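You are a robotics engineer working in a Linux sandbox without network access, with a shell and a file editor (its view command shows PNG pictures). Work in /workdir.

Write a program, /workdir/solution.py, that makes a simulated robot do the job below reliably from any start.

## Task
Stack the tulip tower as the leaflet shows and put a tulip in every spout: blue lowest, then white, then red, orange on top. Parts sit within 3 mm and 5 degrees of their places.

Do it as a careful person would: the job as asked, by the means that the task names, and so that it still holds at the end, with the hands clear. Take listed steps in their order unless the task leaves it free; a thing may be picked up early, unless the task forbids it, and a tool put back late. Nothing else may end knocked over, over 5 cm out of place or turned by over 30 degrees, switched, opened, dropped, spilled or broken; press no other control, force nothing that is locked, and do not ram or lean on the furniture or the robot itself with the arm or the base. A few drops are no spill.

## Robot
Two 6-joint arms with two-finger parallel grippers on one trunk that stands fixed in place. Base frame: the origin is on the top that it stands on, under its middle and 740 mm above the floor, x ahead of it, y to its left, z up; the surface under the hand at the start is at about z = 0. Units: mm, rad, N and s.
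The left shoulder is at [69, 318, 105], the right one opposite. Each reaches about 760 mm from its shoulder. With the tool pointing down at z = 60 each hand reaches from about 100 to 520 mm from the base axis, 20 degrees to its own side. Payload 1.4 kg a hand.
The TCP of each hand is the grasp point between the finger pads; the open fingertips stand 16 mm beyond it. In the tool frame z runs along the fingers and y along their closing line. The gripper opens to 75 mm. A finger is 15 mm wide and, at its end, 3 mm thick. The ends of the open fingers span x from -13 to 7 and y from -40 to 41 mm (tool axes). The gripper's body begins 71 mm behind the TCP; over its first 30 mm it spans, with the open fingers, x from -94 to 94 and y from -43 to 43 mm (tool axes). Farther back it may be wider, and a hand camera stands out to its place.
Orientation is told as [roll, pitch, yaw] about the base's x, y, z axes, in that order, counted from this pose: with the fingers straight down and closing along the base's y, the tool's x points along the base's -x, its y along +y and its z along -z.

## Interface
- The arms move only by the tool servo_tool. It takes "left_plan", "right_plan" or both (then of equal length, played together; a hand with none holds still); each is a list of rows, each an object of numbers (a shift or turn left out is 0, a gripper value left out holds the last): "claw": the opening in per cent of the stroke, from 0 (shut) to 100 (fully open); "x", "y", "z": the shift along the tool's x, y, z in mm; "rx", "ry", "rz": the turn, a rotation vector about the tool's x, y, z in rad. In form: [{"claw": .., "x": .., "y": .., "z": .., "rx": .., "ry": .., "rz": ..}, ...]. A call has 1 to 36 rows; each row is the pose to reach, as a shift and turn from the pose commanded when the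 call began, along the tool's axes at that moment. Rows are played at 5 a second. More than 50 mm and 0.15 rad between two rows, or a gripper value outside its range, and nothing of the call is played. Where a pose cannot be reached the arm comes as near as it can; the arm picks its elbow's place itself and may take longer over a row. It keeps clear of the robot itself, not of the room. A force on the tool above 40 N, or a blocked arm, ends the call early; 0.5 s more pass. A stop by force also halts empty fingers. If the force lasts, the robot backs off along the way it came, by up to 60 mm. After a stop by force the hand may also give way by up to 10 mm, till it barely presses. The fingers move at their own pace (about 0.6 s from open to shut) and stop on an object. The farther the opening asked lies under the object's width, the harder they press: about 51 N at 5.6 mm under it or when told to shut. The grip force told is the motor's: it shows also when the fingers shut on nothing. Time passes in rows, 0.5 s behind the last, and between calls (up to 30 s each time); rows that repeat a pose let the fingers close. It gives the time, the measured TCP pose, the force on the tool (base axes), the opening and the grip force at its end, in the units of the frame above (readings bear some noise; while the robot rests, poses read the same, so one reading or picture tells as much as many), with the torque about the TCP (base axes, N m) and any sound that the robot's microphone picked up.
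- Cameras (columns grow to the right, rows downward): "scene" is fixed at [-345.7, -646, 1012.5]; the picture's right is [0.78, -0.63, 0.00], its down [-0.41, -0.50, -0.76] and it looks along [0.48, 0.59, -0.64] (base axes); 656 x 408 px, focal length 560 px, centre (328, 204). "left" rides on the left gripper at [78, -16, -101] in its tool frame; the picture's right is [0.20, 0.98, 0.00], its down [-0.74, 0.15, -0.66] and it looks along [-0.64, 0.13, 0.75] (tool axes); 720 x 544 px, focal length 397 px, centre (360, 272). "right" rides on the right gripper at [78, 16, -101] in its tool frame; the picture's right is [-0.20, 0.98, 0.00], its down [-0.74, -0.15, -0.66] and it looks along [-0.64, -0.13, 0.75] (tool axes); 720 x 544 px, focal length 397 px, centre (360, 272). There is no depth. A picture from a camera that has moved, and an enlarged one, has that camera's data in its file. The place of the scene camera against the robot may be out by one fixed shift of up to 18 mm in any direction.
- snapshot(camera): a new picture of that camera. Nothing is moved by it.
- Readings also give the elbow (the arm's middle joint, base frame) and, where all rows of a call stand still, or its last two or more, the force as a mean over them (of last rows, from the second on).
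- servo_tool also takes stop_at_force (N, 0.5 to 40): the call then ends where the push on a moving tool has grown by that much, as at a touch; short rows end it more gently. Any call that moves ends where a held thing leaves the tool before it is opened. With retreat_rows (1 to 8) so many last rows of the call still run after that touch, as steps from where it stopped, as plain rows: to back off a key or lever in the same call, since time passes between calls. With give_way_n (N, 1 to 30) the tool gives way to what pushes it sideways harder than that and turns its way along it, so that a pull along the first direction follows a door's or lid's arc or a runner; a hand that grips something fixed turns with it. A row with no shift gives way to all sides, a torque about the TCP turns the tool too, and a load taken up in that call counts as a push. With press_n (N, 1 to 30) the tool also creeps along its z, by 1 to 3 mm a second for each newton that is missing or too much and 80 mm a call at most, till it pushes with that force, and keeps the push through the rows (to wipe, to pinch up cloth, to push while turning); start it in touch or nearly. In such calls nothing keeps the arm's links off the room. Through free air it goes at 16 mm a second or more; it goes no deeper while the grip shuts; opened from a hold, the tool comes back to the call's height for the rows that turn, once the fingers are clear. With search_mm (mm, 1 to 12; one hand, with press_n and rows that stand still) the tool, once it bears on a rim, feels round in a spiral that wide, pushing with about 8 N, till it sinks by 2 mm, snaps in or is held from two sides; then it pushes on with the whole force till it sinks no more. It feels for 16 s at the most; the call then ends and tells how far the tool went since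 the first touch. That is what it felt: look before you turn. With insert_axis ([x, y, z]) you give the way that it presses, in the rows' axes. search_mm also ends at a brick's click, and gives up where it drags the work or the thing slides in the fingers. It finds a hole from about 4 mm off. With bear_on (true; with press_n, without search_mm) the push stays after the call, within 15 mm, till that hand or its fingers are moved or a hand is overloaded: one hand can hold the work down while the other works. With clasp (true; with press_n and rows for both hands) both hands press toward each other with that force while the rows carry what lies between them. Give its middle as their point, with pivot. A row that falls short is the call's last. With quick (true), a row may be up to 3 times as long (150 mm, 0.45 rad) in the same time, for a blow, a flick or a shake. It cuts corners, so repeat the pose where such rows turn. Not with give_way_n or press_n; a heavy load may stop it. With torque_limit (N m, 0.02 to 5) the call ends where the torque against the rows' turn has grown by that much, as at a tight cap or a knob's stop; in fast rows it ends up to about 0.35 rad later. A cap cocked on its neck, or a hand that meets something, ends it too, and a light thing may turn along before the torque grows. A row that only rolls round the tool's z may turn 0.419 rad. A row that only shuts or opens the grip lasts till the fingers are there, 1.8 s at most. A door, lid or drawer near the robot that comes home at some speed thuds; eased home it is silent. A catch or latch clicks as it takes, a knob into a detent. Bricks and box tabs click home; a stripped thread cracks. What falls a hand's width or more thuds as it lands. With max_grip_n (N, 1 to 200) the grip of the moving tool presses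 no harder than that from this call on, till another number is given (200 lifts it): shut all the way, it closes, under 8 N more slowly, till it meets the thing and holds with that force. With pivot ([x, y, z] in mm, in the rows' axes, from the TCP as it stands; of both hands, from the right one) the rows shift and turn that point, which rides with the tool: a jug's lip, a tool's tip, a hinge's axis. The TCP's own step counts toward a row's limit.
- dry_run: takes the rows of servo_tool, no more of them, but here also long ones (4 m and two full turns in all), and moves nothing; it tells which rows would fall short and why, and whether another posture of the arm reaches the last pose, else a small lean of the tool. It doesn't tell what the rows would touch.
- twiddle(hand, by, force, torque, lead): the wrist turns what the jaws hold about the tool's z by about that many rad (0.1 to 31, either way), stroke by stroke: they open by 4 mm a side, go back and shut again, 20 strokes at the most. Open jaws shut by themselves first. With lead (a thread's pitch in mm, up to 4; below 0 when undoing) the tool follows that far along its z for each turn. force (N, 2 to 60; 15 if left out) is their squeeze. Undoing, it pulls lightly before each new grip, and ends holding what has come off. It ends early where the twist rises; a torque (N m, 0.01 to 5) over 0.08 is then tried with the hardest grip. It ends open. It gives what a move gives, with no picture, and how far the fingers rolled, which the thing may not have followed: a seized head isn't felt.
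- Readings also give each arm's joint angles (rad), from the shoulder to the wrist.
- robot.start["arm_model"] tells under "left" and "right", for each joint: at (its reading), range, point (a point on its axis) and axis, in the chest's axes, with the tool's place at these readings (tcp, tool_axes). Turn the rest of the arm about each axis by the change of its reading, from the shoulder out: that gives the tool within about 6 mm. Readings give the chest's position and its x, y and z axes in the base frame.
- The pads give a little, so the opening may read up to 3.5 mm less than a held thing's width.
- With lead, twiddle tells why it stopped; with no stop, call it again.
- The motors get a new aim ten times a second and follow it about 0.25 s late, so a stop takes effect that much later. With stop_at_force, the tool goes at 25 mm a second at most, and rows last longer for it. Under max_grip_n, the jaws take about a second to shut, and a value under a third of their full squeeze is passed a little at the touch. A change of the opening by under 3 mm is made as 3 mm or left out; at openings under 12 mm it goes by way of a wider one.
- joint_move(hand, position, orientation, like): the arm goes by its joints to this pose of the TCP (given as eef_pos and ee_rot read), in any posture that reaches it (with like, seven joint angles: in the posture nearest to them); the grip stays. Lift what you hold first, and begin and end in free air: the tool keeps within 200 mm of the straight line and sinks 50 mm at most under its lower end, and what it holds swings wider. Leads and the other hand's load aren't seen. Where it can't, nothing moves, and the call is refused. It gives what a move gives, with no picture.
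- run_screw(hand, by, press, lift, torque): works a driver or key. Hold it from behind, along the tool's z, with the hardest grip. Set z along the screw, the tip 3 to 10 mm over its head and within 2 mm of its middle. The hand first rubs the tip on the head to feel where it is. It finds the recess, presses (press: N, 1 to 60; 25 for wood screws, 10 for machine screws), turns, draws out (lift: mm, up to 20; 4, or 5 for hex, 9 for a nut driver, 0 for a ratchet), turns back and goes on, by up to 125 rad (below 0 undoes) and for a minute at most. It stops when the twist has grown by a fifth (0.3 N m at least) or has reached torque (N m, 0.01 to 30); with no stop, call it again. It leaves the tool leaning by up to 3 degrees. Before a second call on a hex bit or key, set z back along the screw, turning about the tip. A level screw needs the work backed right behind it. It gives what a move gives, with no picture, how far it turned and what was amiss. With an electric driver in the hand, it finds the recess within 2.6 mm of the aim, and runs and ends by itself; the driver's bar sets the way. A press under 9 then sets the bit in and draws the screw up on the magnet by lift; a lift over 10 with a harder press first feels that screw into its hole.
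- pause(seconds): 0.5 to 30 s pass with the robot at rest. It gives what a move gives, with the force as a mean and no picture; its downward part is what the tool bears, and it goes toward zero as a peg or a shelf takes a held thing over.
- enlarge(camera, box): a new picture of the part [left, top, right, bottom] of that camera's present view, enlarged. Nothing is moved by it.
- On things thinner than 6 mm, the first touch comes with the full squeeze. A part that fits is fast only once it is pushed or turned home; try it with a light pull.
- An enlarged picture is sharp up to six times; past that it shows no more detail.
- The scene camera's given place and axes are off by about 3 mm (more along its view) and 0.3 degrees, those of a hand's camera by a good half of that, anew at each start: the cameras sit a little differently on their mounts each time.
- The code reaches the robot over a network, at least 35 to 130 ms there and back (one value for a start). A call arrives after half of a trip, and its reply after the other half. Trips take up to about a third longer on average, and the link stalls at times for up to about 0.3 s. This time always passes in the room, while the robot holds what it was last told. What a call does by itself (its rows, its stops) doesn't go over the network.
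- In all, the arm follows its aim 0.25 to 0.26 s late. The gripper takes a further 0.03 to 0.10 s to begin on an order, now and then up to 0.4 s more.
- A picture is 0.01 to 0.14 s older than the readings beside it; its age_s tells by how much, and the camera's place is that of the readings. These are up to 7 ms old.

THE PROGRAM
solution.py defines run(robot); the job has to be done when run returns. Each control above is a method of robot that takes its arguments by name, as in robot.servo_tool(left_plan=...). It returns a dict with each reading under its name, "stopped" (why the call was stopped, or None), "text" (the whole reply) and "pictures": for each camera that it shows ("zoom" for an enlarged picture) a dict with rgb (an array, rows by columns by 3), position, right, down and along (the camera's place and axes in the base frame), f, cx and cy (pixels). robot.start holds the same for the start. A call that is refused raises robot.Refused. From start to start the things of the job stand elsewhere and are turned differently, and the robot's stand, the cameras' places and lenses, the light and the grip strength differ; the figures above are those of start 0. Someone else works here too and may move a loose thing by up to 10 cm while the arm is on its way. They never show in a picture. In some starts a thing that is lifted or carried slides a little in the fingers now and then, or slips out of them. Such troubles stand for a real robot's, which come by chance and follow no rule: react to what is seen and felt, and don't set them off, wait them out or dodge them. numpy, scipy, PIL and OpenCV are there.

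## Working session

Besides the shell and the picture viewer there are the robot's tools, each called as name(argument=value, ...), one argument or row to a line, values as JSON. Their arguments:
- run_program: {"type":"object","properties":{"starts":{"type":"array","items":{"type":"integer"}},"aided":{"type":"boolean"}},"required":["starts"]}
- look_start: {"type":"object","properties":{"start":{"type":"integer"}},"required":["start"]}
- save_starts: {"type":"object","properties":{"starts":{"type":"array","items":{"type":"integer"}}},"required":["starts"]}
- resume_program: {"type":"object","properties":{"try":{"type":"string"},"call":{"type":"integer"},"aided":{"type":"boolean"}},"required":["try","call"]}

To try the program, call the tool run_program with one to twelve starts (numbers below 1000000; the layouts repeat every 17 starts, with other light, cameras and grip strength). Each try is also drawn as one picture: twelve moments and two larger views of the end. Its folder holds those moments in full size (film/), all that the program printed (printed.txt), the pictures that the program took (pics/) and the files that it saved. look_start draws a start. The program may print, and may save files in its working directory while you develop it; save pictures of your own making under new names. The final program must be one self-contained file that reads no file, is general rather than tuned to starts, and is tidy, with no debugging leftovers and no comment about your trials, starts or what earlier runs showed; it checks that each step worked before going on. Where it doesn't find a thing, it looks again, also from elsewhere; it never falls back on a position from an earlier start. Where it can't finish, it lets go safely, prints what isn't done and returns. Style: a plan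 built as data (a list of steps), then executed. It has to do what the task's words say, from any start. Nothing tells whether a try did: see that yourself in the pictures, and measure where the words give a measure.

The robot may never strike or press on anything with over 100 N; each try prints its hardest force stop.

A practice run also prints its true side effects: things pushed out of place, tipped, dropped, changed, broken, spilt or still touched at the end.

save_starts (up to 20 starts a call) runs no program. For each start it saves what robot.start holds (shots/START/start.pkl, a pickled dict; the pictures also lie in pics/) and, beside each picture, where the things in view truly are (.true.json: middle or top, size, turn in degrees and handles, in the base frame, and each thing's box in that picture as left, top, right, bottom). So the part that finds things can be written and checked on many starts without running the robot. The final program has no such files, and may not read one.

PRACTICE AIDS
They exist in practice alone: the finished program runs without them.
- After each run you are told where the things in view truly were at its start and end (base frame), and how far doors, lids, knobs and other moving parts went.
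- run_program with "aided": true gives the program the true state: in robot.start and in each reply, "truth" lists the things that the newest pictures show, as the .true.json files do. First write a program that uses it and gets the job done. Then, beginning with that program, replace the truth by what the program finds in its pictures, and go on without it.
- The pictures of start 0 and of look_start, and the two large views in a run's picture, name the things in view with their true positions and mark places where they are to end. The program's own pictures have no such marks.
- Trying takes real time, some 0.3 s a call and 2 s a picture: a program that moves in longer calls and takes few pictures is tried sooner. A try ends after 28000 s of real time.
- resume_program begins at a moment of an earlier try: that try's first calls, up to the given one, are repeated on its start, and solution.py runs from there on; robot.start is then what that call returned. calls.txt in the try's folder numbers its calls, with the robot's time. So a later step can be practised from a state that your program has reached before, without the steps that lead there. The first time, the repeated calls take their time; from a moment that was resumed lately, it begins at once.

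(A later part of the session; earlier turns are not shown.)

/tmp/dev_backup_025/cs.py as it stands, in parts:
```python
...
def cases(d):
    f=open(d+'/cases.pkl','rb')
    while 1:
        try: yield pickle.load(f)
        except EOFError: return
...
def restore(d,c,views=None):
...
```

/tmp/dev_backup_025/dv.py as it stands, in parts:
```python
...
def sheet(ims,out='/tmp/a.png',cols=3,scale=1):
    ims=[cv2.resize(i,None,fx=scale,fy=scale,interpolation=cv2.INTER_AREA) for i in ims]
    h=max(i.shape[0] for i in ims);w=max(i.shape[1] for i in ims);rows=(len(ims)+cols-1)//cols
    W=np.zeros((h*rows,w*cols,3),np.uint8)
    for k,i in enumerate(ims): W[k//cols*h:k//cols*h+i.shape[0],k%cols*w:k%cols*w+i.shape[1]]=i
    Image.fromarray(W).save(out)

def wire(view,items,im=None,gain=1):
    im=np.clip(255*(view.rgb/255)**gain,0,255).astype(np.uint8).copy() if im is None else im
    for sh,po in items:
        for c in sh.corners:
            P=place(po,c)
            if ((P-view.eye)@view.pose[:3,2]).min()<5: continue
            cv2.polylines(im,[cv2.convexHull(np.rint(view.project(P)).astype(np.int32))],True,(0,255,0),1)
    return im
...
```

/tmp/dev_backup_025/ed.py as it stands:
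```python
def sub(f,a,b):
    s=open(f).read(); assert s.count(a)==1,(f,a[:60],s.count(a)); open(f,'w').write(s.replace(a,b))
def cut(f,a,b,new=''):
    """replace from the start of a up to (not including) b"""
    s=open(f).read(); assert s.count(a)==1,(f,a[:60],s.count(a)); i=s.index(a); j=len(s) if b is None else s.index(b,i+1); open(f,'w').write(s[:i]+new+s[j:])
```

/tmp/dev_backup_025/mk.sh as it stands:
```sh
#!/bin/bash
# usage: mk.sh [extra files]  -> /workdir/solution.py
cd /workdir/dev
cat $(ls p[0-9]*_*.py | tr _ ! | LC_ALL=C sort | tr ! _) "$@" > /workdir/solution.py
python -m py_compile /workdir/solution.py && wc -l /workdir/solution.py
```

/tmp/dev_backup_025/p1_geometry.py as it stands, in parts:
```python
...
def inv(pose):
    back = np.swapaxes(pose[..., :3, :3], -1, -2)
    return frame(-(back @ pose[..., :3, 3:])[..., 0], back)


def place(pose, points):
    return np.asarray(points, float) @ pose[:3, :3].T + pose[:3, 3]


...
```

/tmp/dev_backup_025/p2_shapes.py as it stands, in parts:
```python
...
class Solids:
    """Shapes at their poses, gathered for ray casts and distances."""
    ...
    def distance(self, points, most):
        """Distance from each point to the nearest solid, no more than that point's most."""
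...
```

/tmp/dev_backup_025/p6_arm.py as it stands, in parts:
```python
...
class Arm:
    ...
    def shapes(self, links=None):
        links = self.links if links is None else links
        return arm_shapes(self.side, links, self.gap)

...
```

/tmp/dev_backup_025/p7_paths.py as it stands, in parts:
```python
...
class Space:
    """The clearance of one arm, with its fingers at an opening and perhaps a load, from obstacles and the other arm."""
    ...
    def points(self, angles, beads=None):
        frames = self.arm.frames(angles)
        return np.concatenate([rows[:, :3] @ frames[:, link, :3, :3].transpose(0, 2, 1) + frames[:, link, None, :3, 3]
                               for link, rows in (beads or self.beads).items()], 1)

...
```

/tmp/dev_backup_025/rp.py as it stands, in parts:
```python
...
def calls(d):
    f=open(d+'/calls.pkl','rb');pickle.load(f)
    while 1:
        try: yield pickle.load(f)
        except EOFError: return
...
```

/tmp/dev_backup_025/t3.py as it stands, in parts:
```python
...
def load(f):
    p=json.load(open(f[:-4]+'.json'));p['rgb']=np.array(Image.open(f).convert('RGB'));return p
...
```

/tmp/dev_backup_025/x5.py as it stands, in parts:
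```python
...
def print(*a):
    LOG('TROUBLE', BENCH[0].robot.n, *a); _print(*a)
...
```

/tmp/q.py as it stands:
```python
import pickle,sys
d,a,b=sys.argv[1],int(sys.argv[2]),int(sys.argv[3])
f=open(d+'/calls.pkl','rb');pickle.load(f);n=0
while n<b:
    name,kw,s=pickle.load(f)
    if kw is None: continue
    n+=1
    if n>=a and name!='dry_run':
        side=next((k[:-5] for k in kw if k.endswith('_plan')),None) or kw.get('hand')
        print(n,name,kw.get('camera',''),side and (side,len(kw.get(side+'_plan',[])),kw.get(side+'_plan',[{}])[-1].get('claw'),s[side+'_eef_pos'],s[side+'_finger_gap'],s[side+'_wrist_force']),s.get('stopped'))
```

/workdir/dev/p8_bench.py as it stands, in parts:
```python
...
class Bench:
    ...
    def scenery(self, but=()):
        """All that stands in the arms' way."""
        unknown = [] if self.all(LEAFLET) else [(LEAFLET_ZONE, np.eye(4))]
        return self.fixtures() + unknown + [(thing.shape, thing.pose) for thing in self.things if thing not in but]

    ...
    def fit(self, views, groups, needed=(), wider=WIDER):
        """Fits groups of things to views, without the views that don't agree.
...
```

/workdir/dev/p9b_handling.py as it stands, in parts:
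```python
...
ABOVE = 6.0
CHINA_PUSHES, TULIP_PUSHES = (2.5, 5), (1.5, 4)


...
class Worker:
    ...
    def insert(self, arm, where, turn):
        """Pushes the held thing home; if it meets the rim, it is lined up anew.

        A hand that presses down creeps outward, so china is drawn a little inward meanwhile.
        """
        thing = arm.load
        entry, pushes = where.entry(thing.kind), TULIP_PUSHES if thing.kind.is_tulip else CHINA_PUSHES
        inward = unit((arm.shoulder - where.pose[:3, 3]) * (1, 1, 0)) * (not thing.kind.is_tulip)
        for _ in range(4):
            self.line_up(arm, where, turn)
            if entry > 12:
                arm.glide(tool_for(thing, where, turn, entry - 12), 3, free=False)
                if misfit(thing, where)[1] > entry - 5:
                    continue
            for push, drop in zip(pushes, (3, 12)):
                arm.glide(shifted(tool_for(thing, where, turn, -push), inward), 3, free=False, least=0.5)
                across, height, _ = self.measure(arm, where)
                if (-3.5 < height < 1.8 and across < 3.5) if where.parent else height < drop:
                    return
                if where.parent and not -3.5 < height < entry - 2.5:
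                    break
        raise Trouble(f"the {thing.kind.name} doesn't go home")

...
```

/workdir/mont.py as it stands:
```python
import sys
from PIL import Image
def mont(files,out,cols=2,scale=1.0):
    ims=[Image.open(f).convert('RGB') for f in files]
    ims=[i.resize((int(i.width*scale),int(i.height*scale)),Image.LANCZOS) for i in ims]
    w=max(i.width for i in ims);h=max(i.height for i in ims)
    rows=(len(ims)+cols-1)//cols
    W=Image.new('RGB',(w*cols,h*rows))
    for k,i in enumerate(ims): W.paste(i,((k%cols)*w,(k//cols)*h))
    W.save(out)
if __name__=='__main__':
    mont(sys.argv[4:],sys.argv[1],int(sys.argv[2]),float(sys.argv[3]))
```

```bash
cd /workdir/runs; grep -B34 -A16 "TROUBLE 435" 026_start202/dev.log | cut -c1-220
```

```text
   misfit [ 0.8 36.   0.3]
  fit 79 call 346 r:0.81/808 l:0.76/443 s:0.71/445 | large:0.68/129 blue :0.77/215 | large [-0.   0.3 -0.1] [-0.   0.   0.9] 1.4s 
   misfit [ 1.2 -0.2  0.1]
  fit 80 call 351 r:0.80/765 l:0.76/414 s:0.73/434 | blue :0.74/205 | blue  [0.4 0.9 0.3] [0.7 0.  0.4] 1.4s 
   after arm blue tulip [ 1.8 -0.2  4.2]
ITEM white tulip left 60 4+2 medium tier call 351 cpu 225 real 1303
  fit 81 call 356 l:0.75/252 | holde:0.48/11 | holde [ 0.4 -0.9  0. ] [-0.   0.  -0.1] 0.2s 
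  fit 82 call 358 l:0.82/497 | holde:0.70/90 0.2s 
  fit 83 call 367 l:0.81/82 r:0.79/501 s:0.74/464 | mediu:0.68/111 white:0.85/225 | white [ 0.6 -1.3 -1. ] [-0.5  0.2  0.6] 1.2s 
   misfit [ 3.3 52.6  1.1]
  fit 84 call 371 l:0.78/96 r:0.78/515 s:0.74/472 | mediu:0.66/113 white:0.80/243 | white [-2.2 -0.1 -1.2] [-0. -0.  0.] 1.1s 
   misfit [ 1.9 37.9  0.5]
  fit 85 call 383 l:0.78/242 r:0.76/464 s:0.74/420 | mediu:0.67/97 white:0.77/158 1.4s 
   misfit [0.8 2.1 1. ]
  fit 86 call 387 l:0.78/234 r:0.76/468 s:0.74/433 | mediu:0.65/99 white:0.78/155 | white [-0.1  0.  -0.2] [ 0.   2.8 -0.1] 1.4s 
   misfit [0.7 2.1 0.6]
  fit 87 call 391 l:0.78/98 r:0.79/506 s:0.75/495 | mediu:0.69/115 white:0.82/255 | white [-1.1  0.1 -0.5] [ 0.1  0.1 -0.1] | mediu [-0.4 -0.1 -0.3] [ 0.   0.  -0.8] 1.1s 
   misfit [ 0.3 38.6  0.5]
  fit 88 call 396 l:0.77/241 r:0.76/465 s:0.74/390 | mediu:0.69/93 white:0.78/142 | mediu [-0.4 -0.1 -0.3] [-0.   0.1 -0.8] 1.1s 
   misfit [0.8 3.1 1.1]
  fit 89 call 400 l:0.76/243 r:0.77/474 s:0.73/411 | mediu:0.67/99 white:0.75/143 | white [ 0.  -0.  -0.2] [-0.   3.   0.1] | mediu [-0.2 -0.3 -0.2] [-0.1  0.4 -1.3] 1.0s 
   misfit [0.6 2.9 0.6]
  fit 90 call 404 l:0.77/100 r:0.78/505 s:0.73/474 | mediu:0.65/117 white:0.81/235 | white [-1.8  0.1 -0.6] [ 0.1  0.1 -0.2] | mediu [-0.1 -0.1 -0.3] [ 0.   0.  -1.7] 0.9s 
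   misfit [ 1.2 38.8  1. ]
  fit 91 call 417 l:0.76/229 r:0.76/467 s:0.73/385 | mediu:0.66/93 white:0.78/132 | white [ 0.1 -0.2 -0.5] [-0.1  1.9  0.1] | mediu [-0.2 -0.1 -0.4] [-0.   0.1 -1.6] 0.9s 
   misfit [0.5 4.9 0.4]
  fit 92 call 421 l:0.75/207 r:0.76/466 s:0.73/386 | mediu:0.66/93 white:0.76/112 | white [ 0.  -0.  -0.1] [-0.   1.8  0. ] | mediu [-0.2 -0.2 -0.4] [-0.   0.1 -1.6] 1.2s 
   misfit [0.6 4.9 0.3]
  fit 93 call 425 l:0.79/92 r:0.77/505 s:0.71/457 | mediu:0.67/115 white:0.76/209 | white [1.7 0.1 0.9] [ 0.   0.2 -0. ] | mediu [-0.1 -0.1 -0.4] [-0.   0.  -1.7] 1.2s 
   misfit [ 0.6 33.3  0.1]
  fit 94 call 430 l:0.75/219 r:0.75/467 s:0.72/384 | mediu:0.65/93 white:0.78/119 | mediu [-0.1 -0.1 -0.4] [-0.   0.  -1.5] 1.1s 
   misfit [0.6 2.7 1. ]
  fit 95 call 434 l:0.72/186 r:0.75/469 s:0.73/384 | mediu:0.66/93 white:0.75/101 | white [-0.1 -0.1 -0. ] [-0.   1.9  0.2] | mediu [-0.2 -0.2 -0.4] [-0.   0.1 -1.5] 1.3s 
   misfit [0.6 2.6 0.4]
TROUBLE 435 Trying again, as the white tulip doesn't go home.
ITEM white tulip left 72 0+0 medium tier call 435 cpu 265 real 1655
  fit 96 call 442 l:0.73/139 r:0.78/702 s:0.74/411 | mediu:0.67/72 white:0.86/178 | white [2.2 0.2 1.2] [ 0.1 -0.  -0.1] | mediu [-0.2 -0.1 -0.2] [ 0.1 -0.  -1.7] 1.2s 
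   misfit [ 1.6 46.8  0.8]
  fit 97 call 446 l:0.76/192 r:0.79/701 s:0.75/409 | mediu:0.69/72 white:0.85/175 | mediu [-0.2 -0.1 -0.2] [ 0.1 -0.  -1.6] 1.1s 
   misfit [ 1.2 35.   0.1]
  fit 98 call 457 l:0.77/596 r:0.78/638 s:0.73/418 | mediu:0.68/73 white:0.83/133 | mediu [-0.2 -0.  -0.2] [ 0.1 -0.  -1.6] 1.2s 
   misfit [ 0.7 -0.   0.3]
  fit 99 call 462 l:0.68/232 r:0.77/649 s:0.74/393 | white:0.71/113 | white [ 0.1  1.1 -0. ] [ 0.9 -0.1 -0.6] 1.1s 
   after arm white tulip [ 1.8 -0.4  4.3]
ITEM white tulip right 40 5+2 medium tier call 462 cpu 278 real 1755
  fit 100 call 467 r:0.77/362 | holde:0.00/0 0.3s 
  fit 101 call 469 r:0.80/258 | holde:0.00/0 0.3s 
  fit 102 call 478 r:0.72/481 l:0.76/686 s:0.71/619 | mediu:0.66/132 white:0.78/334 | white [-2.2 -1.9  3.7] [-0.8  2.1  1.1] | mediu [-0.2  0.1 -0.2] [ 0.1 -0.1 -1.8] 1.6s 
   misfit [ 6.8 43.8  3.3]
  fit 103 call 483 r:0.69/448 l:0.77/687 s:0.72/617 | mediu:0.67/104 white:0.81/336 | mediu [-0.2  0.1 -0.2] [ 0.1 -0.1 -1.7] 1.7s 
   misfit [ 2.5 52.2  0.4]
```

```bash
cd /workdir/runs; cat > /tmp/q2.py <<'E'
import pickle,sys
d=sys.argv[1];want=list(map(int,sys.argv[2:]))
f=open(d+'/calls.pkl','rb');pickle.load(f);n=0
while n<max(want):
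    name,kw,s=pickle.load(f)
    if kw is None: continue
    n+=1
    if n in want: print(n,name,(s.get('text') or str(s))[:500].replace('\n',' | '));print()
E
python /tmp/q2.py 026_start209 170 174 175 176; python /tmp/q2.py 026_start211 144; python /tmp/q.py 026_start202 372 435 | grep servo; cd 026_start202; python /workdir/mont.py /tmp/m.png 3 0.8 fits/086_left.jpg fits/086_right.jpg fits/086_scene.jpg fits/092_left.jpg fits/092_right.jpg fits/092_scene.jpg
```

```text
170 servo_tool time_s: 326.2 | left_eef_pos: [218.3, 151.9, 89.4] | left_ee_rot: [-0.045, -0.639, -0.789] | left_wrist_force: [-0.6, -0.4, 2.2] | left_ft_torque: [0.07, 0.02, 0.01] | left_finger_gap: 54.5 | left_gripper_force: 0.2 | left_joint angles: [0.688, -0.661, 0.0, 2.491, 0.681, 1.464, -0.082] | left_elbow: [-49.9, 389.8, 313.1] | left hand out of reach, approached as far as the arm can: row 4 (row 4: the arm would meet the robot's body; short by 5.0 mm and 0.0 rad) | right_eef_pos: [291.7, -184.1, 208.4] | right_ee_rot: [-0

174 dry_run left hand would fall short: row 11 (row 11: the arm would meet the robot's body; short by 4.0 mm and 0.017 rad; no clear posture reaches the last pose from here; it does with the tool turned by [-0.14, 0.122, -0.192] rad about the base axes)

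175 dry_run every row is in reach

176 servo_tool time_s: 333.3 | left_eef_pos: [230.1, 151.9, 104.4] | left_ee_rot: [-0.059, -0.777, -0.7] | left_wrist_force: [1.7, -1.6, 2.8] | left_ft_torque: [-0.04, 0.0, 0.08] | left_finger_gap: 54.5 | left_gripper_force: 0.1 | left_joint angles: [0.656, -0.768, 0.0, 2.532, 0.6, 1.482, -0.031] | left_elbow: [-68.9, 400.0, 295.1] | left hand out of reach, approached as far as the arm can: row 8 (row 8: the arm would meet the robot's body; short by 4.0 mm and 0.035 rad) | right_eef_pos: [291.7, -184.1, 208.4] | right_ee_rot: [-0.5

144 servo_tool time_s: 278.2 | left_eef_pos: [98.9, 436.2, 67.0] | left_ee_rot: [-0.016, -0.037, 0.773] | left_wrist_force: [-1.3, -0.3, 2.2] | left_ft_torque: [-0.04, 0.01, -0.04] | left_finger_gap: 62.5 | left_gripper_force: 0.0 | left_joint angles: [-1.199, -0.365, 0.0, 2.346, 1.131, 1.541, -0.424] | left_elbow: [33.0, 231.1, 352.2] | left hand out of reach, approached as far as the arm can: row 7 (row 7: the arm would meet the robot's body; short by 6.0 mm and 0.0 rad) | right_eef_pos: [136.2, -190.4, 199.2] | right_ee_rot: [-0

372 servo_tool  ('left', 5, None, [421.4, 333.2, 225.5], 22.2, [0.3, 0.3, -1.3]) None
373 servo_tool  ('left', 5, None, [422.1, 333.1, 227.0], 22.2, [1.5, 0.3, 0.3]) None
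374 servo_tool  ('left', 5, None, [423.1, 333.1, 231.9], 22.2, [1.2, 0.8, 0.8]) None
375 servo_tool  ('left', 5, None, [421.1, 333.0, 227.8], 22.2, [-0.9, -0.2, -2.2]) None
376 servo_tool  ('left', 5, None, [421.3, 332.9, 227.9], 22.2, [-0.4, 0.1, -1.8]) None
377 servo_tool  ('left', 5, None, [421.4, 332.9, 228.2], 22.2, [1.0, -0.2, 0.7]) None
378 servo_tool  ('left', 5, None, [421.9, 333.1, 229.2], 22.2, [0.2, 0.2, -0.1]) None
379 servo_tool  ('left', 11, None, [414.7, 325.1, 214.1], 22.2, [1.4, 1.1, 0.5]) None
380 servo_tool  ('left', 11, None, [407.9, 317.2, 201.7], 22.2, [-0.7, -0.3, 0.4]) None
384 servo_tool  ('left', 7, None, [410.9, 318.7, 199.7], 22.2, [2.0, -0.3, 1.7]) None
388 servo_tool  ('left', 11, None, [424.0, 332.4, 229.5], 22.2, [-0.5, -0.7, -1.3]) None
392 servo_tool  ('left', 11, None, [416.1, 323.1, 213.1], 22.2, [1.9, 0.0, 1.0]) None
393 servo_tool  ('left', 11, None, [409.1, 315.9, 201.6], 22.2, [-0.6, 0.2, 0.7]) None
397 servo_tool  ('left', 7, None, [412.6, 315.9, 199.1], 22.2, [-0.4, 0.9, 0.7]) None
401 servo_tool  ('left', 11, None, [425.6, 329.2, 228.2], 22.2, [0.7, -0.9, 0.0]) None
405 servo_tool  ('left', 5, None, [425.7, 328.7, 225.4], 22.2, [1.2, 0.7, 0.2]) None
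406 servo_tool  ('left', 5, None, [425.7, 329.0, 225.4], 22.2, [0.4, -0.8, 0.7]) None
407 servo_tool  ('left', 5, None, [425.7, 329.1, 225.4], 22.2, [-0.4, -0.9, 0.1]) None
408 servo_tool  ('left', 5, None, [426.0, 328.0, 225.3], 22.2, [1.2, -0.2, 1.0]) None
409 servo_tool  ('left', 5, None, [425.9, 328.6, 225.4], 22.2, [1.0, 0.6, 0.3]) None
410 servo_tool  ('left', 5, None, [425.9, 328.6, 225.4], 22.2, [1.4, -0.9, 0.1]) None
411 servo_tool  ('left', 5, None, [425.9, 328.6, 225.4], 22.2, [0.7, -0.7, 0.8]) None
412 servo_tool  ('left', 5, None, [425.9, 328.6, 225.3], 22.2, [0.6, -0.3, -0.1]) None
413 servo_tool  ('left', 11, None, [416.6, 320.0, 210.8], 22.2, [2.2, 0.6, 1.2]) None
414 servo_tool  ('left', 11, None, [412.0, 315.1, 200.2], 22.2, [1.5, 0.5, 2.2]) None
418 servo_tool  ('left', 7, None, [411.6, 314.6, 200.4], 22.2, [0.3, 0.2, 0.7]) None
422 servo_tool  ('left', 11, None, [424.6, 327.9, 225.4], 22.2, [1.0, 0.3, -0.9]) None
426 servo_tool  ('left', 10, None, [417.9, 321.2, 213.0], 22.2, [1.7, 1.1, 1.9]) None
427 servo_tool  ('left', 11, None, [410.7, 314.8, 201.2], 22.2, [-0.5, 0.7, 0.2]) None
431 servo_tool  ('left', 7, None, [412.3, 315.1, 199.7], 22.2, [0.5, 0.8, 0.4]) None
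435 servo_tool  ('left', 14, None, [432.1, 333.7, 238.8], 22.2, [0.4, -0.4, -0.3]) None
```

View /tmp/m.png

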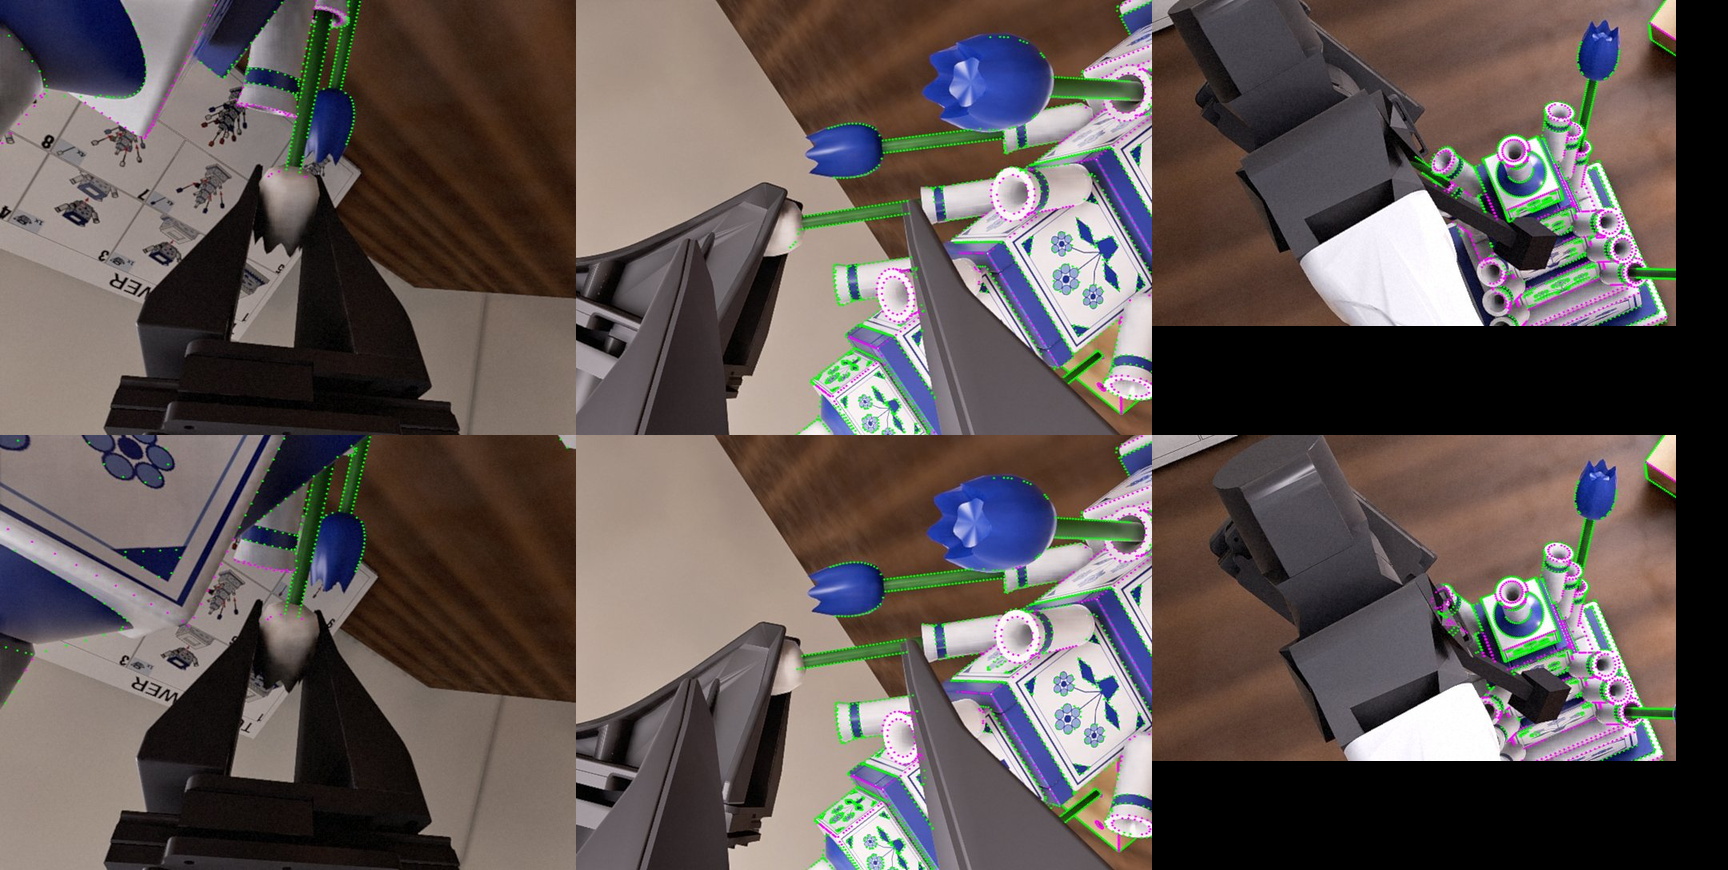

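```bash
cd /workdir/dev; export OMP_NUM_THREADS=1 OPENBLAS_NUM_THREADS=1; cat p7_paths.py p9_grasps.py; grep -n "HAND\|STALK\|def arm_shapes" -A0 p5_kinematics.py; sed -n 60,106p p5_kinematics.py; timeout 570 python cases.py ../runs/026_start202
```

```text
# ---------------------------------------------------------------- clearance and paths

LEVERS = np.array([380, 400, 330, 240, 190, 110.0])
WORK_AREA = np.array([(-260, -700, 0), (740, 800, 900)])
ROOM, CRUISE, ARM_GAP = 26.0, 138.0, 25.0
GAZE = rot(EX * 17 * DEG)[:, 2]


def travel(a, b):
    """About how far the hand's parts go between two sets of angles."""
    return norm((a - b) * LEVERS)


class Space:
    """The clearance of one arm, with its fingers at an opening and perhaps a load, from obstacles and the other arm."""

    def __init__(self, arm, obstacles, opening, load=None, partner=()):
        self.arm, self.solids, self.partner = arm, Solids(obstacles), Solids(partner)
        jaw = frame(EY * opening / 2)
        carried = [(HANDS[arm.side], np.eye(4), 2), (FINGER, jaw, 0), (FINGER, MIRRORED @ jaw, 0)]
        carried += [(*load, 0)] if load else []
        self.beads = {link: shape.beads + (0, 0, 0, 4) for link, shape in LINKS.items()}
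        self.beads[1] = self.beads[1][self.beads[1][:, 2] > 180]
        self.beads[6] = np.concatenate([np.c_[place(pose, shape.beads[:, :3]), shape.beads[:, 3] + spare]
                                        for shape, pose, spare in carried])
        self.radii = np.concatenate([beads[:, 3] for beads in self.beads.values()])

    def points(self, angles, beads=None):
        frames = self.arm.frames(angles)
        return np.concatenate([rows[:, :3] @ frames[:, link, :3, :3].transpose(0, 2, 1) + frames[:, link, None, :3, 3]
                               for link, rows in (beads or self.beads).items()], 1)

    def height(self, angles):
        return (self.points(angles)[..., 2] - self.radii).min(1)

    def clearance(self, angles, most=60.0):
        points = self.points(angles)
        flat, most = points.reshape(-1, 3), np.tile(self.radii + most, len(points))
        gaps = np.minimum(self.solids.distance(flat, most), self.partner.distance(flat, most + ARM_GAP) - ARM_GAP)
        inside = np.minimum(points - WORK_AREA[0], WORK_AREA[1] - points).min(2)
        gaps = np.minimum(gaps.reshape(len(points), -1), inside)
        upper, hand = self.points(angles, {1: LINKS[1].beads}), points[:, -len(self.beads[6]):]
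        own = norm(hand[:, :, None] - upper[:, None]) - self.beads[6][:, 3:] - LINKS[1].beads[:, 3]
        return np.minimum((gaps - self.radii).min(1), own.min((1, 2)))

    def routes(self, start, goal, rng):
        """Corners of clear paths above all loose things. It asks less near ends that are tight or low."""
        ends, spare = np.array([start, goal]), self.arm.spare
        given, heights = self.clearance(ends), self.height(ends) - 8
        given = np.minimum(0.7 * given, given - 1.5)

        def roomy(rows, room):
            away = travel(rows[:, None], ends)
            high = self.height(rows) >= np.minimum(CRUISE + spare, np.min(heights + 0.2 * away, 1))
            needed = np.minimum(room + spare, np.min(given + 0.15 * away, 1))
            return high & (self.clearance(rows, room + spare + 1) >= needed) & (self.arm.leeway(rows) > -0.02)

        for room, count in ((ROOM, 0), (ROOM, 50), (0.7 * ROOM, 120), (0.4 * ROOM, 250)):
            nodes = start + (goal - start) * rng.choice([0, 0, 0.3, 0.5, 0.7, 1, 1], (count, 1))
            nodes += (rng.normal(size=(count, 6)) + (0, -1, 0, 0, 0, 0)) * rng.uniform(15, 130, (count, 1)) / LEVERS
            nodes = nodes[self.arm.leeway(nodes) > 0.03]
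            nodes = np.r_[ends, nodes[roomy(nodes, room)] if len(nodes) else nodes]
            costs, checked = travel(nodes[:, None], nodes) + 60, set()
            for _ in range(1 + count):
                before = csgraph.dijkstra(costs, indices=1, return_predecessors=True)[1]
                if before[0] < 0:
                    break
                corners = [0]
                while corners[-1] != 1:
                    corners.append(before[corners[-1]])
                for a, b in zip(corners, corners[1:]):
                    if (a, b) not in checked:
                        if not roomy(np.linspace(nodes[a], nodes[b], int(costs[a, b] / 22) + 2), room).all():
                            costs[a, b] = costs[b, a] = 0
                            break
                        checked.add((a, b))
                else:
                    yield nodes[corners]
                    break

    def pace(self, corners):
        """Rows along the corners: slow near them and near obstacles."""
        rows = []
        for start, end in zip(corners, corners[1:]):
            length = travel(start, end)
            marks = np.linspace(0, length, int(length / 25) + 2)
            gaps = self.clearance(np.linspace(start, end, len(marks)))
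            done = 0.0
            while done < length:
                ease = 8 + 0.7 * min(done, length - done)
                done = min(length, done + np.clip(min(ease, 1.2 * np.interp(done + 10, marks, gaps)), 8, 45))
                rows.append(start + (end - start) * done / length)
        return np.array(rows or corners[-1:])


def airy_postures(arm, rng):
    """Many postures by chance, with the hand well above the table."""
    angles = rng.uniform((-1.9, -1.1, -1.1, -0.6, -1.15, -1.6), (1.9, 1.0, 1.2, 1.5, 1.15, 1.6), (20000, 6))
    tools = arm.frames(angles)[:, 6]
    inside = np.all((tools[:, :3, 3] > (40, -640, 160)) & (tools[:, :3, 3] < (600, 740, 520)), 1)
    return angles[inside & (tools[:, 2, 2] < 0.1) & (arm.leeway(angles) > 0.08)]


def facing(arm, postures, target, count):
    """So many of the postures as have a target nearest to the middle of the camera's free view."""
    sights = (inv(arm.frames(postures)[:, 6] @ arm.camera.local) @ np.r_[target, 1])[:, :3]
    return postures[np.argsort(angle_between(sights, GAZE) + (norm(sights) < 190))[:count]]


# ---------------------------------------------------------------- choosing arms, grips and places

CLEAR, DETOUR = 20.0, 200.0


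@dataclass
class Access:
    """How a hand takes a thing or leaves it: the thing's turn about its axis, the grip, and the way back (tool axes).

    Its postures are those at the thing, with the thing lifted clear, and with the empty hand drawn back.
    """
    arm: Arm
    cost: float
    turn: np.ndarray = None
    grip: np.ndarray = None
    back: np.ndarray = None
    postures: np.ndarray = None


@dataclass
class Place:
    """A seat on a parent, or a pose on the table."""
    parent: Thing
    seat: np.ndarray

    @property
    def pose(self):
        return self.parent.pose @ self.seat if self.parent else self.seat

    @property
    def up(self):
        """The way out of it."""
        return self.pose[:3, 2] if self.parent else EZ

    def entry(self, kind):
        """How deep a kind goes into it."""
        if not self.parent:
            return 0.0
        return HOLE_DEPTH if self.parent.kind is HOLDER else kind.entry

    def mouth(self, kind):
        """The point to watch while a thing goes in."""
        return self.pose[:3, 3] + self.up * (self.entry(kind) + 25)

    @property
    def hover(self):
        """How far the empty hand stands back from it."""
        return 45.0 if self.parent else 80.0


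def strain(space, tools, reserve):
    """The postures for tool poses, and how awkward they are; the reserve (0 to 1) is kept from stops and obstacles."""
    arm = space.arm
    angles = arm.solve(tools, 0.04 * reserve)
    costs, able = np.full(len(angles), np.inf), ~np.isnan(angles[:, 0])
    if able.any():
        rows = angles[able]
        gaps = space.clearance(rows, 16)
        sore = 8 * sum(np.exp(-(travel(rows, posture) / 100) ** 2) for posture in arm.sore) ** 3
        costs[able] = (np.where(gaps > 3 * reserve, ((16 - gaps) / 4.5) ** 2, np.inf) + (rows[:, 4] / 0.9) ** 2
                       + (rows[:, 5] / 1.3) ** 2 + (np.maximum(0.22 - arm.leeway(rows), 0) / 0.055) ** 2 + sore)
    return angles, costs


def accesses(space, kind, where, grips, reserve):
    """For each grip, the best access to a thing at a place."""
    turns = spin(EZ * np.arange(kind.turns)[:, None] * 2 * np.pi / kind.turns)
    tools = where.pose @ turns @ np.array([grip for grip, _ in grips])[:, None]
    tried = ~np.isnan(space.arm.solve(tools, 0.04 * reserve)[:, 0]).reshape(len(grips), -1)
    tried &= np.cumsum(tried, 1) % (tried.sum(1, keepdims=True) // 25 + 1) == 0
    first, found = np.full(tried.shape, np.inf), [Access(space.arm, np.inf)] * len(grips)
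    if tried.any():
        first[tried] = strain(space, tools[tried], reserve)[1]
    g, t = np.nonzero(np.isfinite(first) & (first <= np.sort(first)[:, :7].max(1, keepdims=True)))
    if len(g):
        tools = tools[g, t]
        fingers = tools[:, :3, 2]
        up = np.broadcast_to(where.up, fingers.shape)
        rise, backs = up * (where.entry(kind) + CLEAR), [unit(up - fingers), -fingers, up]
        shifts = [rise * share for share in (0, 0.5, 1)]
        shifts += [back * where.hover * share for back in backs for share in (0.35, 0.7, 1)]
        angles, costs = strain(space, frame(np.array(shifts)) @ tools, reserve)
        angles, costs = angles.reshape(len(shifts), -1, 6), costs.reshape(-1, 3, len(g)).max(1)
        for b, k in np.ndindex(len(backs), len(g)):
            grip, cost = grips[g[k]]
            cost += max(costs[0, k], costs[1 + b, k]) + 0.4 * b
            if cost < found[g[k]].cost:
                found[g[k]] = Access(space.arm, cost, turns[t[k]], grip, where.hover * backs[b][k] @ tools[k, :3, :3],
                                     angles[[0, 2, 5 + 3 * b], k])
    return found


def cheapest(takes, gives):
    """The cost and the pair of accesses of the best move, from lists that agree in their arms and grips."""
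    return min(((take.cost + give.cost, take, give) for take, give in zip(takes, gives)), key=lambda row: row[0])


class Planner:
    """Finds which arm takes which thing where, straight or by way of a place between.

    It may plan for a later time, when some things will be at foreseen poses.
    """

    def __init__(self, bench, foreseen=()):
        self.bench, self.foreseen = bench, dict(foreseen)

    def options(self, thing, where=None, holder=None):
        """The accesses to a thing at its place or another: with all arms and grips, or as an arm now holds it."""
        kind, where = thing.kind, where or Place(thing.parent, thing.local)
        obstacles = self.bench.scenery([thing, *self.foreseen])
        obstacles += [(other.shape, pose) for other, pose in self.foreseen.items()]
        arms, grips = ([holder], [(inv(thing.local), 0)]) if holder else (self.bench.arms, kind.grips)
        return [access for arm in arms
                for access in accesses(Space(arm, obstacles, kind.opening), kind, where, grips, 0 if holder else 1)]

    def free_places(self, parent, seat):
        taken = [thing.seat for thing in self.bench.things if thing.parent is parent]
        return [Place(parent, pose) for pose in parent.kind.seats[seat] if not any(pose is other for other in taken)]

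    def stopovers(self, thing):
        """Sets of places where a thing can wait, the better set first: empty holes for a tulip, and the bare table."""
        bench, shape = self.bench, thing.shape
        if thing.kind.is_tulip:
            yield [hole for holder in bench.all(HOLDER) for hole in self.free_places(holder, "hole")]
        for room in (40, 15):
            spots = bench.rng.uniform((140, -450, 0), (520, 620, 0), (300, 3))
            room += shape.reach
            spots = spots[Solids(bench.scenery([thing])).distance(spots + 20 * EZ, np.full(len(spots), room)) >= room]
            yield [Place(None, frame(spot, rot(EZ * bench.rng.uniform(0, 2 * np.pi))) @ thing.kind.rests[0])
                   for spot in spots[:50]]

    def choose(self, things, places, holder=None):
        """The thing to take next, how to take and to leave it, and where. The hardest straight move comes first."""
        takes = [[Access(holder, 0)] if holder else self.options(thing) for thing in things]
        gives = [self.options(things[0], goal, holder) for goal in places]
        costs = np.array([[min(cheapest(take, give)[0], DETOUR) for give in gives] for take in takes])
        straight = [(t, p) for t, p in zip(*linear_sum_assignment(costs)) if costs[t, p] < DETOUR]
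        if not straight:
            return self.detour(things, places, self, holder)
        t, p = max(straight, key=lambda pair: cheapest(takes[pair[0]], gives[pair[1]])[2].cost)
        return things[t], *cheapest(takes[t], gives[p])[1:], places[p]

    def shelve(self, holder):
        """The same for setting down what an arm holds at any stopover."""
        for stops in self.stopovers(holder.load):
            moves = [(holder.load, Access(holder, 0), *self.options(holder.load, stop, holder), stop) for stop in stops]
            if any(move[2].cost < np.inf for move in moves):
                return min(moves, key=lambda move: move[2].cost)
        raise Trouble(f"there is no place to set down the {holder.load.kind.name}")

    def detour(self, things, places, later, holder=None):
        """The same for a move to a stopover, from which a later planner can go on to one of the places."""
        takes = [[Access(holder, 0)] if holder else self.options(thing) for thing in things]
        onward = [later.options(things[0], goal) for goal in places]
        for stops in self.stopovers(things[0]):
            detours = [(np.inf,)]
            for stop in stops:
                there = later.options(things[0], stop)
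                rest = min(cheapest(there, give)[0] for give in onward)
                if rest < np.inf:
                    there = self.options(things[0], stop, holder)
                    for thing, take in zip(things, takes):
                        cost, first, second = cheapest(take, there)
                        detours.append((cost + rest, thing, first, second, stop))
            best = min(detours, key=lambda detour: detour[0])
            if best[0] < np.inf:
                return best[1:]
        raise Trouble(f"no arm can bring the {things[0].kind.name} to its place")
89:HANDS = {side: hand_shape(side) for side in SIDES.values()}
--
102:def arm_shapes(side, frames, gap):
--
105:    return ([(shape, frames[link]) for link, shape in LINKS.items()] + [(HANDS[side], tool)]
        shape.string(start, end, radius * 1.08)
    return shape


def finger_shape():
    """One finger, its pad at y = 0 and its back toward +y."""
    shape = Shape()
    rows = [(16, -4, 2.5), (-17, -35, 7), (-36, -53, 14.5), (-52, -80, 21), (-56, -94, 21), (-68, -94, 21)]
    for pair in zip(rows, rows[1:]):
        shape.hull([(x, y, z) for z, back, thick in pair for x in (back, 7) for y in (0, thick)], BLACK)
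    heights, backs, thicks = np.array(rows[::-1]).T
    for z in (14, 7, -1, -10, -20, -32, -45, -58):
        back, radius = np.interp(z, heights, backs), np.interp(z, heights, thicks) / 2
        shape.string((back + radius, radius, z), (7 - radius, radius, z), radius, max(2.2 * radius, 8))
    return shape.done()


def hand_shape(side):
    camera = np.array([88, -17 * side, -110])
    shape = plain_shape([((-94, -40, -88), (8, 40, -66)), (camera - (13, 13, 14), camera + (13, 13, 14))],
                        [((-43, 0, -104), (-43, 0, -175), 29), ((-18, -4 * side, -122), (72, -14 * side, -114), 5)])
    for y in (-28, -9, 9, 28):
        shape.string((-82, y, -77), (-4, y, -77), 14, 20)
    shape.string((-80, 0, -98), (-80, 0, -98), 18)
    shape.string(camera, camera, 17)
    return shape.done()


FINGER, MIRRORED = finger_shape(), np.diag([1.0, -1, 1, 1])
HANDS = {side: hand_shape(side) for side in SIDES.values()}
LINKS = {1: plain_shape(rods=[((0, 0, 70), (0, 0, 215), 36), ((0, -34, 264), (0, 34, 264), 38)]).done(),
         2: plain_shape(rods=[((10, -22, 10), (60, -22, 60), 27), ((10, 22, 10), (60, 22, 60), 27),
                              ((80, 0, 58), (225, 0, 60), 35)]).done(),
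         3: plain_shape(rods=[((0, 0, 0), (45, 0, 10), 36), ((74, 0, 35), (74, 0, 72), 31)]).done()}
PEDESTAL = plain_shape([((-42, -100, -105), (36, 100, -101))])
PEDESTAL.lathe(np.eye(4), [(*row, BLACK) for row in ((-105, 42), (-42, 42), (-22, 60), (20, 60), (45, 45))],
               outlined=False)
PEDESTAL.done()
MAST = plain_shape(rods=[((0, 0, 0), (0, 0, 35), 46), ((-14, 0, 60), (-162, 0, 534), 24),
                         ((-162, 0, 534), (-162, 0, 740), 28)]).done()


def arm_shapes(side, frames, gap):
    """The arm's shapes at their poses, for one row of link frames."""
    tool = frames[6]
    return ([(shape, frames[link]) for link, shape in LINKS.items()] + [(HANDS[side], tool)]
            + [(FINGER, tool @ frame(EY * gap / 2)), (FINGER, tool @ MIRRORED @ frame(EY * gap / 2))])
```

```bash
cd /workdir/dev; export OMP_NUM_THREADS=1 OPENBLAS_NUM_THREADS=1; cat > g5.py <<'E'
from cs import *
import sys
d='../runs/026_start202';out=[]
for c in cases(d):
    if c['k'] in (84,85,86,88,89,91,92,94,95):
        b,views,groups,needed=restore(d,c);b.surveyed=True
        r=b.fit(views,groups,needed);a=b.arms[0]
        sp=Space(a,b.scenery([a.load]),a.gap)
        pts=sp.points(a.angles[None])[0]
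        gaps=[]
        for t in b.things:
            if t is a.load: continue
            g=Solids([(t.shape,t.pose)]).distance(pts,sp.radii+30)-sp.radii;k=g.argmin()
            if g[k]<15: gaps.append((t.kind.name,round(g[k],1),np.round(place(inv(a.tool.pose),pts[k]))))
        print(c['k'],gaps)
        if c['k'] in (85,92):
            for v in views[1:]: out.append(wire(v,a.shapes()[3:4],gain=.6))
sheet(out,'/tmp/m.png',2,1.3)
E
python g5.py
```

```text
84 []
85 []
86 [('blue tulip', np.float64(13.1), array([ 1., 12., 14.])), ('spire', np.float64(14.9), array([  88.,  -17., -110.]))]
88 []
89 [('blue tulip', np.float64(11.9), array([ 6., 12., 14.])), ('spire', np.float64(14.5), array([  88.,  -17., -110.]))]
91 [('blue tulip', np.float64(12.5), array([ 6., 12., 14.])), ('spire', np.float64(14.7), array([  88.,  -17., -110.])), ('small tier', np.float64(12.4), array([  88.,  -17., -110.]))]
92 [('blue tulip', np.float64(12.7), array([ 6., 12., 14.])), ('small tier', np.float64(12.1), array([  88.,  -17., -110.]))]
94 [('blue tulip', np.float64(13.9), array([ 6., 12., 14.])), ('small tier', np.float64(13.7), array([  88.,  -17., -110.]))]
95 [('blue tulip', np.float64(11.5), array([ 6., 12., 14.])), ('small tier', np.float64(11.2), array([  88.,  -17., -110.]))]
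```

View /tmp/m.png

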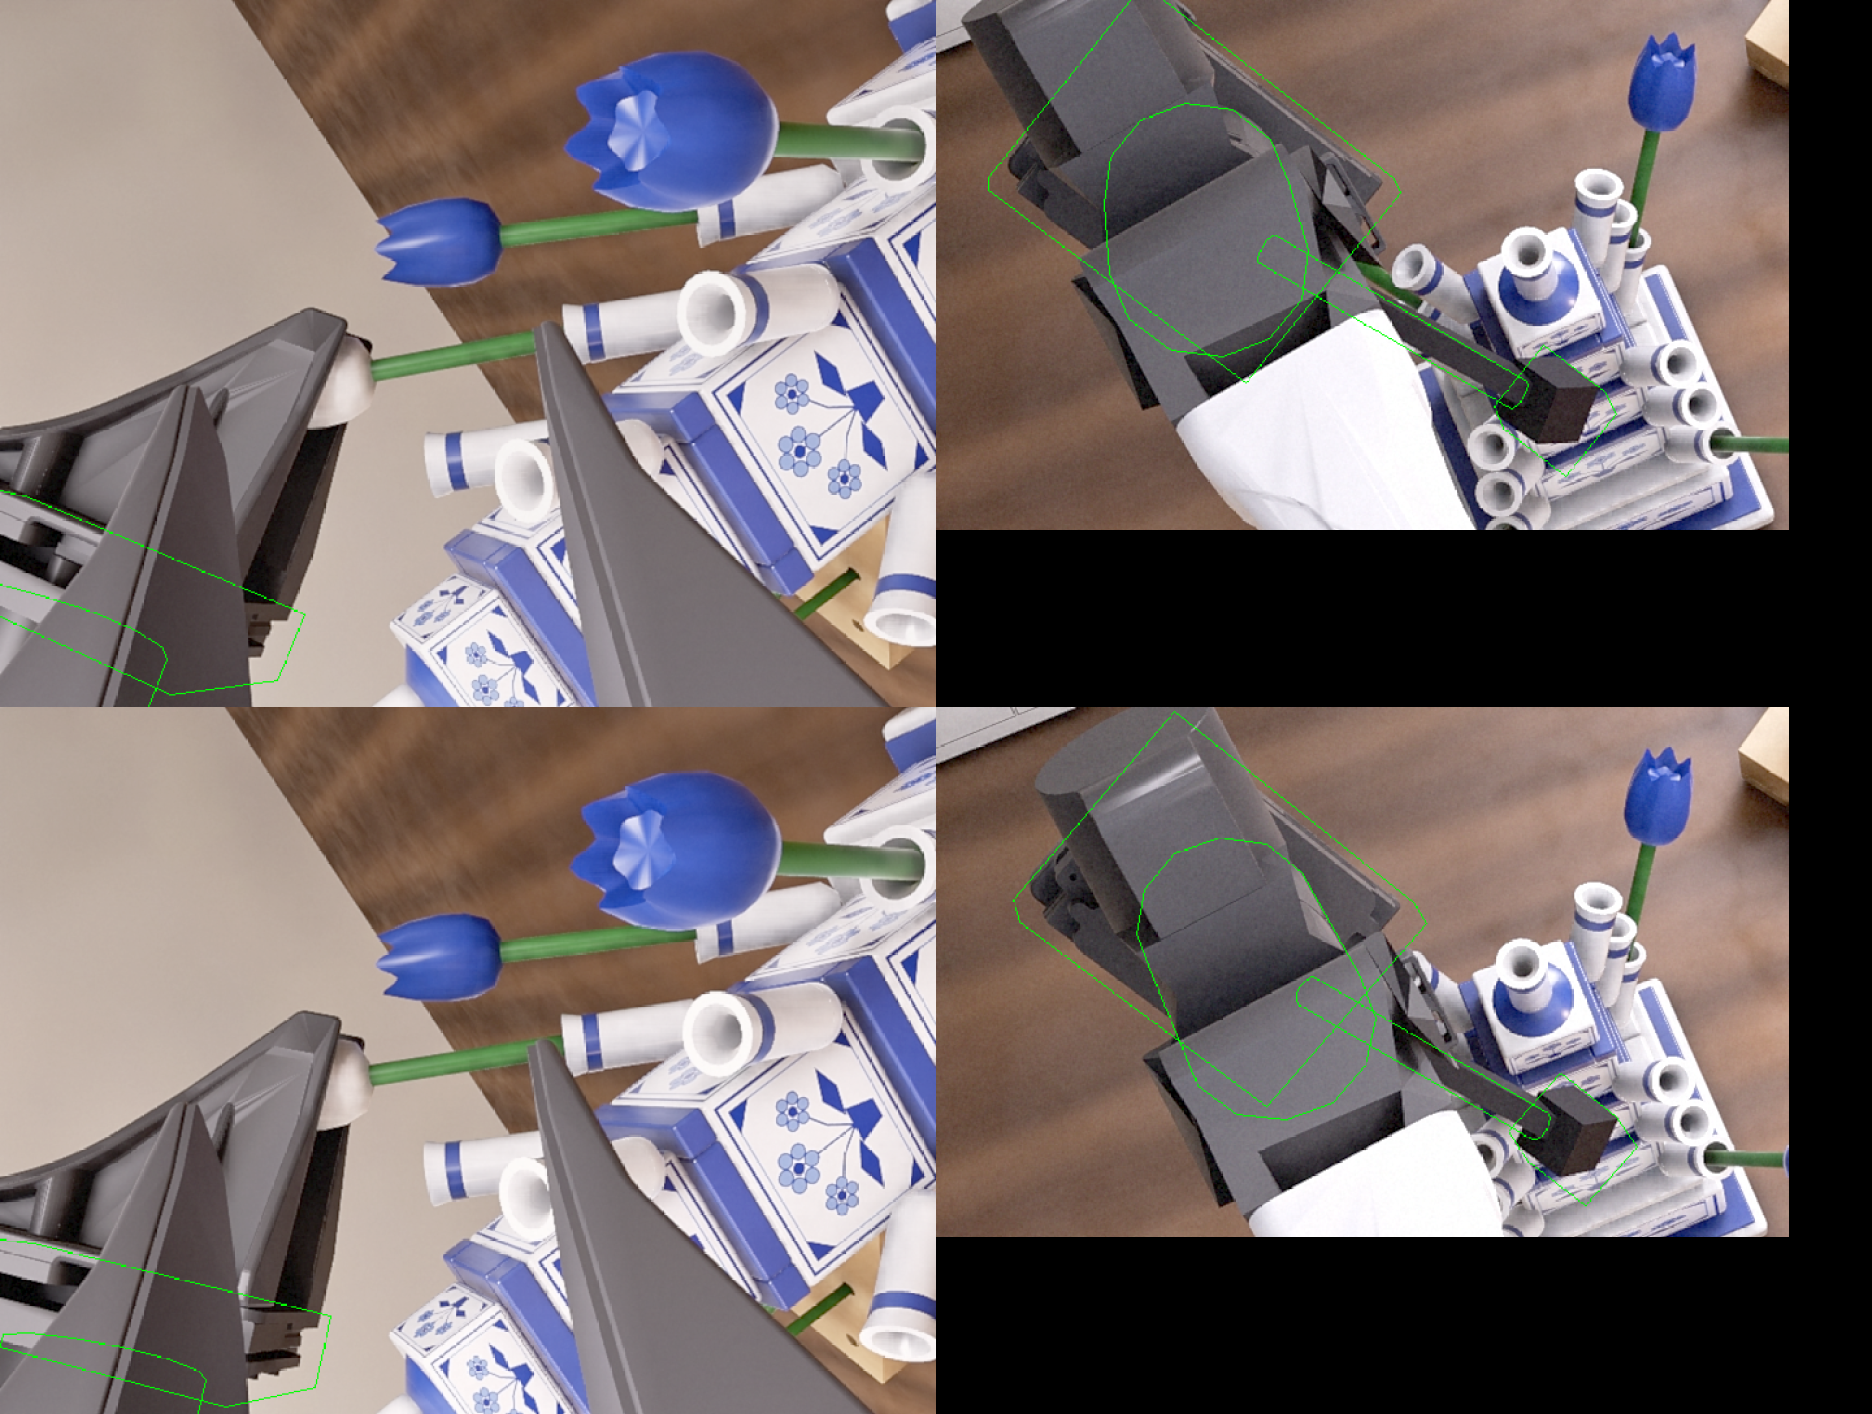

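```bash
cd /workdir/dev; export OMP_NUM_THREADS=1 OPENBLAS_NUM_THREADS=1; cat > /tmp/e.py <<'E'
from ed import *
f='p9b_handling.py'
sub(f,'''CHINA_PUSHES, TULIP_PUSHES = (2.5, 5), (1.5, 4)
''','''# Each push: how far past its place a thing is sent, and how far short of it it may then seem.
CHINA_PUSHES, TULIP_PUSHES, TABLE_PUSHES = [(2.5, 1.8), (5, 1.8)], [(1.5, 1.8), (4, 5.5)], [(2, 3), (5, 12)]
''')
sub(f,'''            for push, drop in zip(pushes, (3, 12)):
''','''            for push, short in pushes if where.parent else TABLE_PUSHES:
''')
sub(f,'''                if (-3.5 < height < 1.8 and across < 3.5) if where.parent else height < drop:
''','''                if height < short and (not where.parent or (height > -3.5 and across < 3.5)):
''')
E
PYTHONPATH=. python /tmp/e.py; ./mk.sh z_dev.py x5.py; cd /tmp/smoke; rm -rf *; timeout 400 python /tmp/smoke.py /workdir/runs/026_start207 160; tail -n 8 dev.log | cut -c1-200
```

```text
2340 /workdir/solution.py
end at 160
hello
  fit 39 call 140 l:0.76/652 | small:0.58/47 0.4s 
  fit 40 call 142 l:0.74/498 | small:0.61/47 spire:0.42/45 0.4s 
  fit 41 call 149 l:0.67/352 r:0.76/750 s:0.82/603 | mediu:0.76/273 small:0.72/749 1.2s 
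   misfit [ 0.3 22.7  0.7]
  fit 42 call 153 l:0.69/391 r:0.77/752 s:0.82/599 | mediu:0.76/274 small:0.73/749 1.1s 
   misfit [2.  8.7 0.6]
END cpu 90 real 90
TROUBLE 160 hello
```

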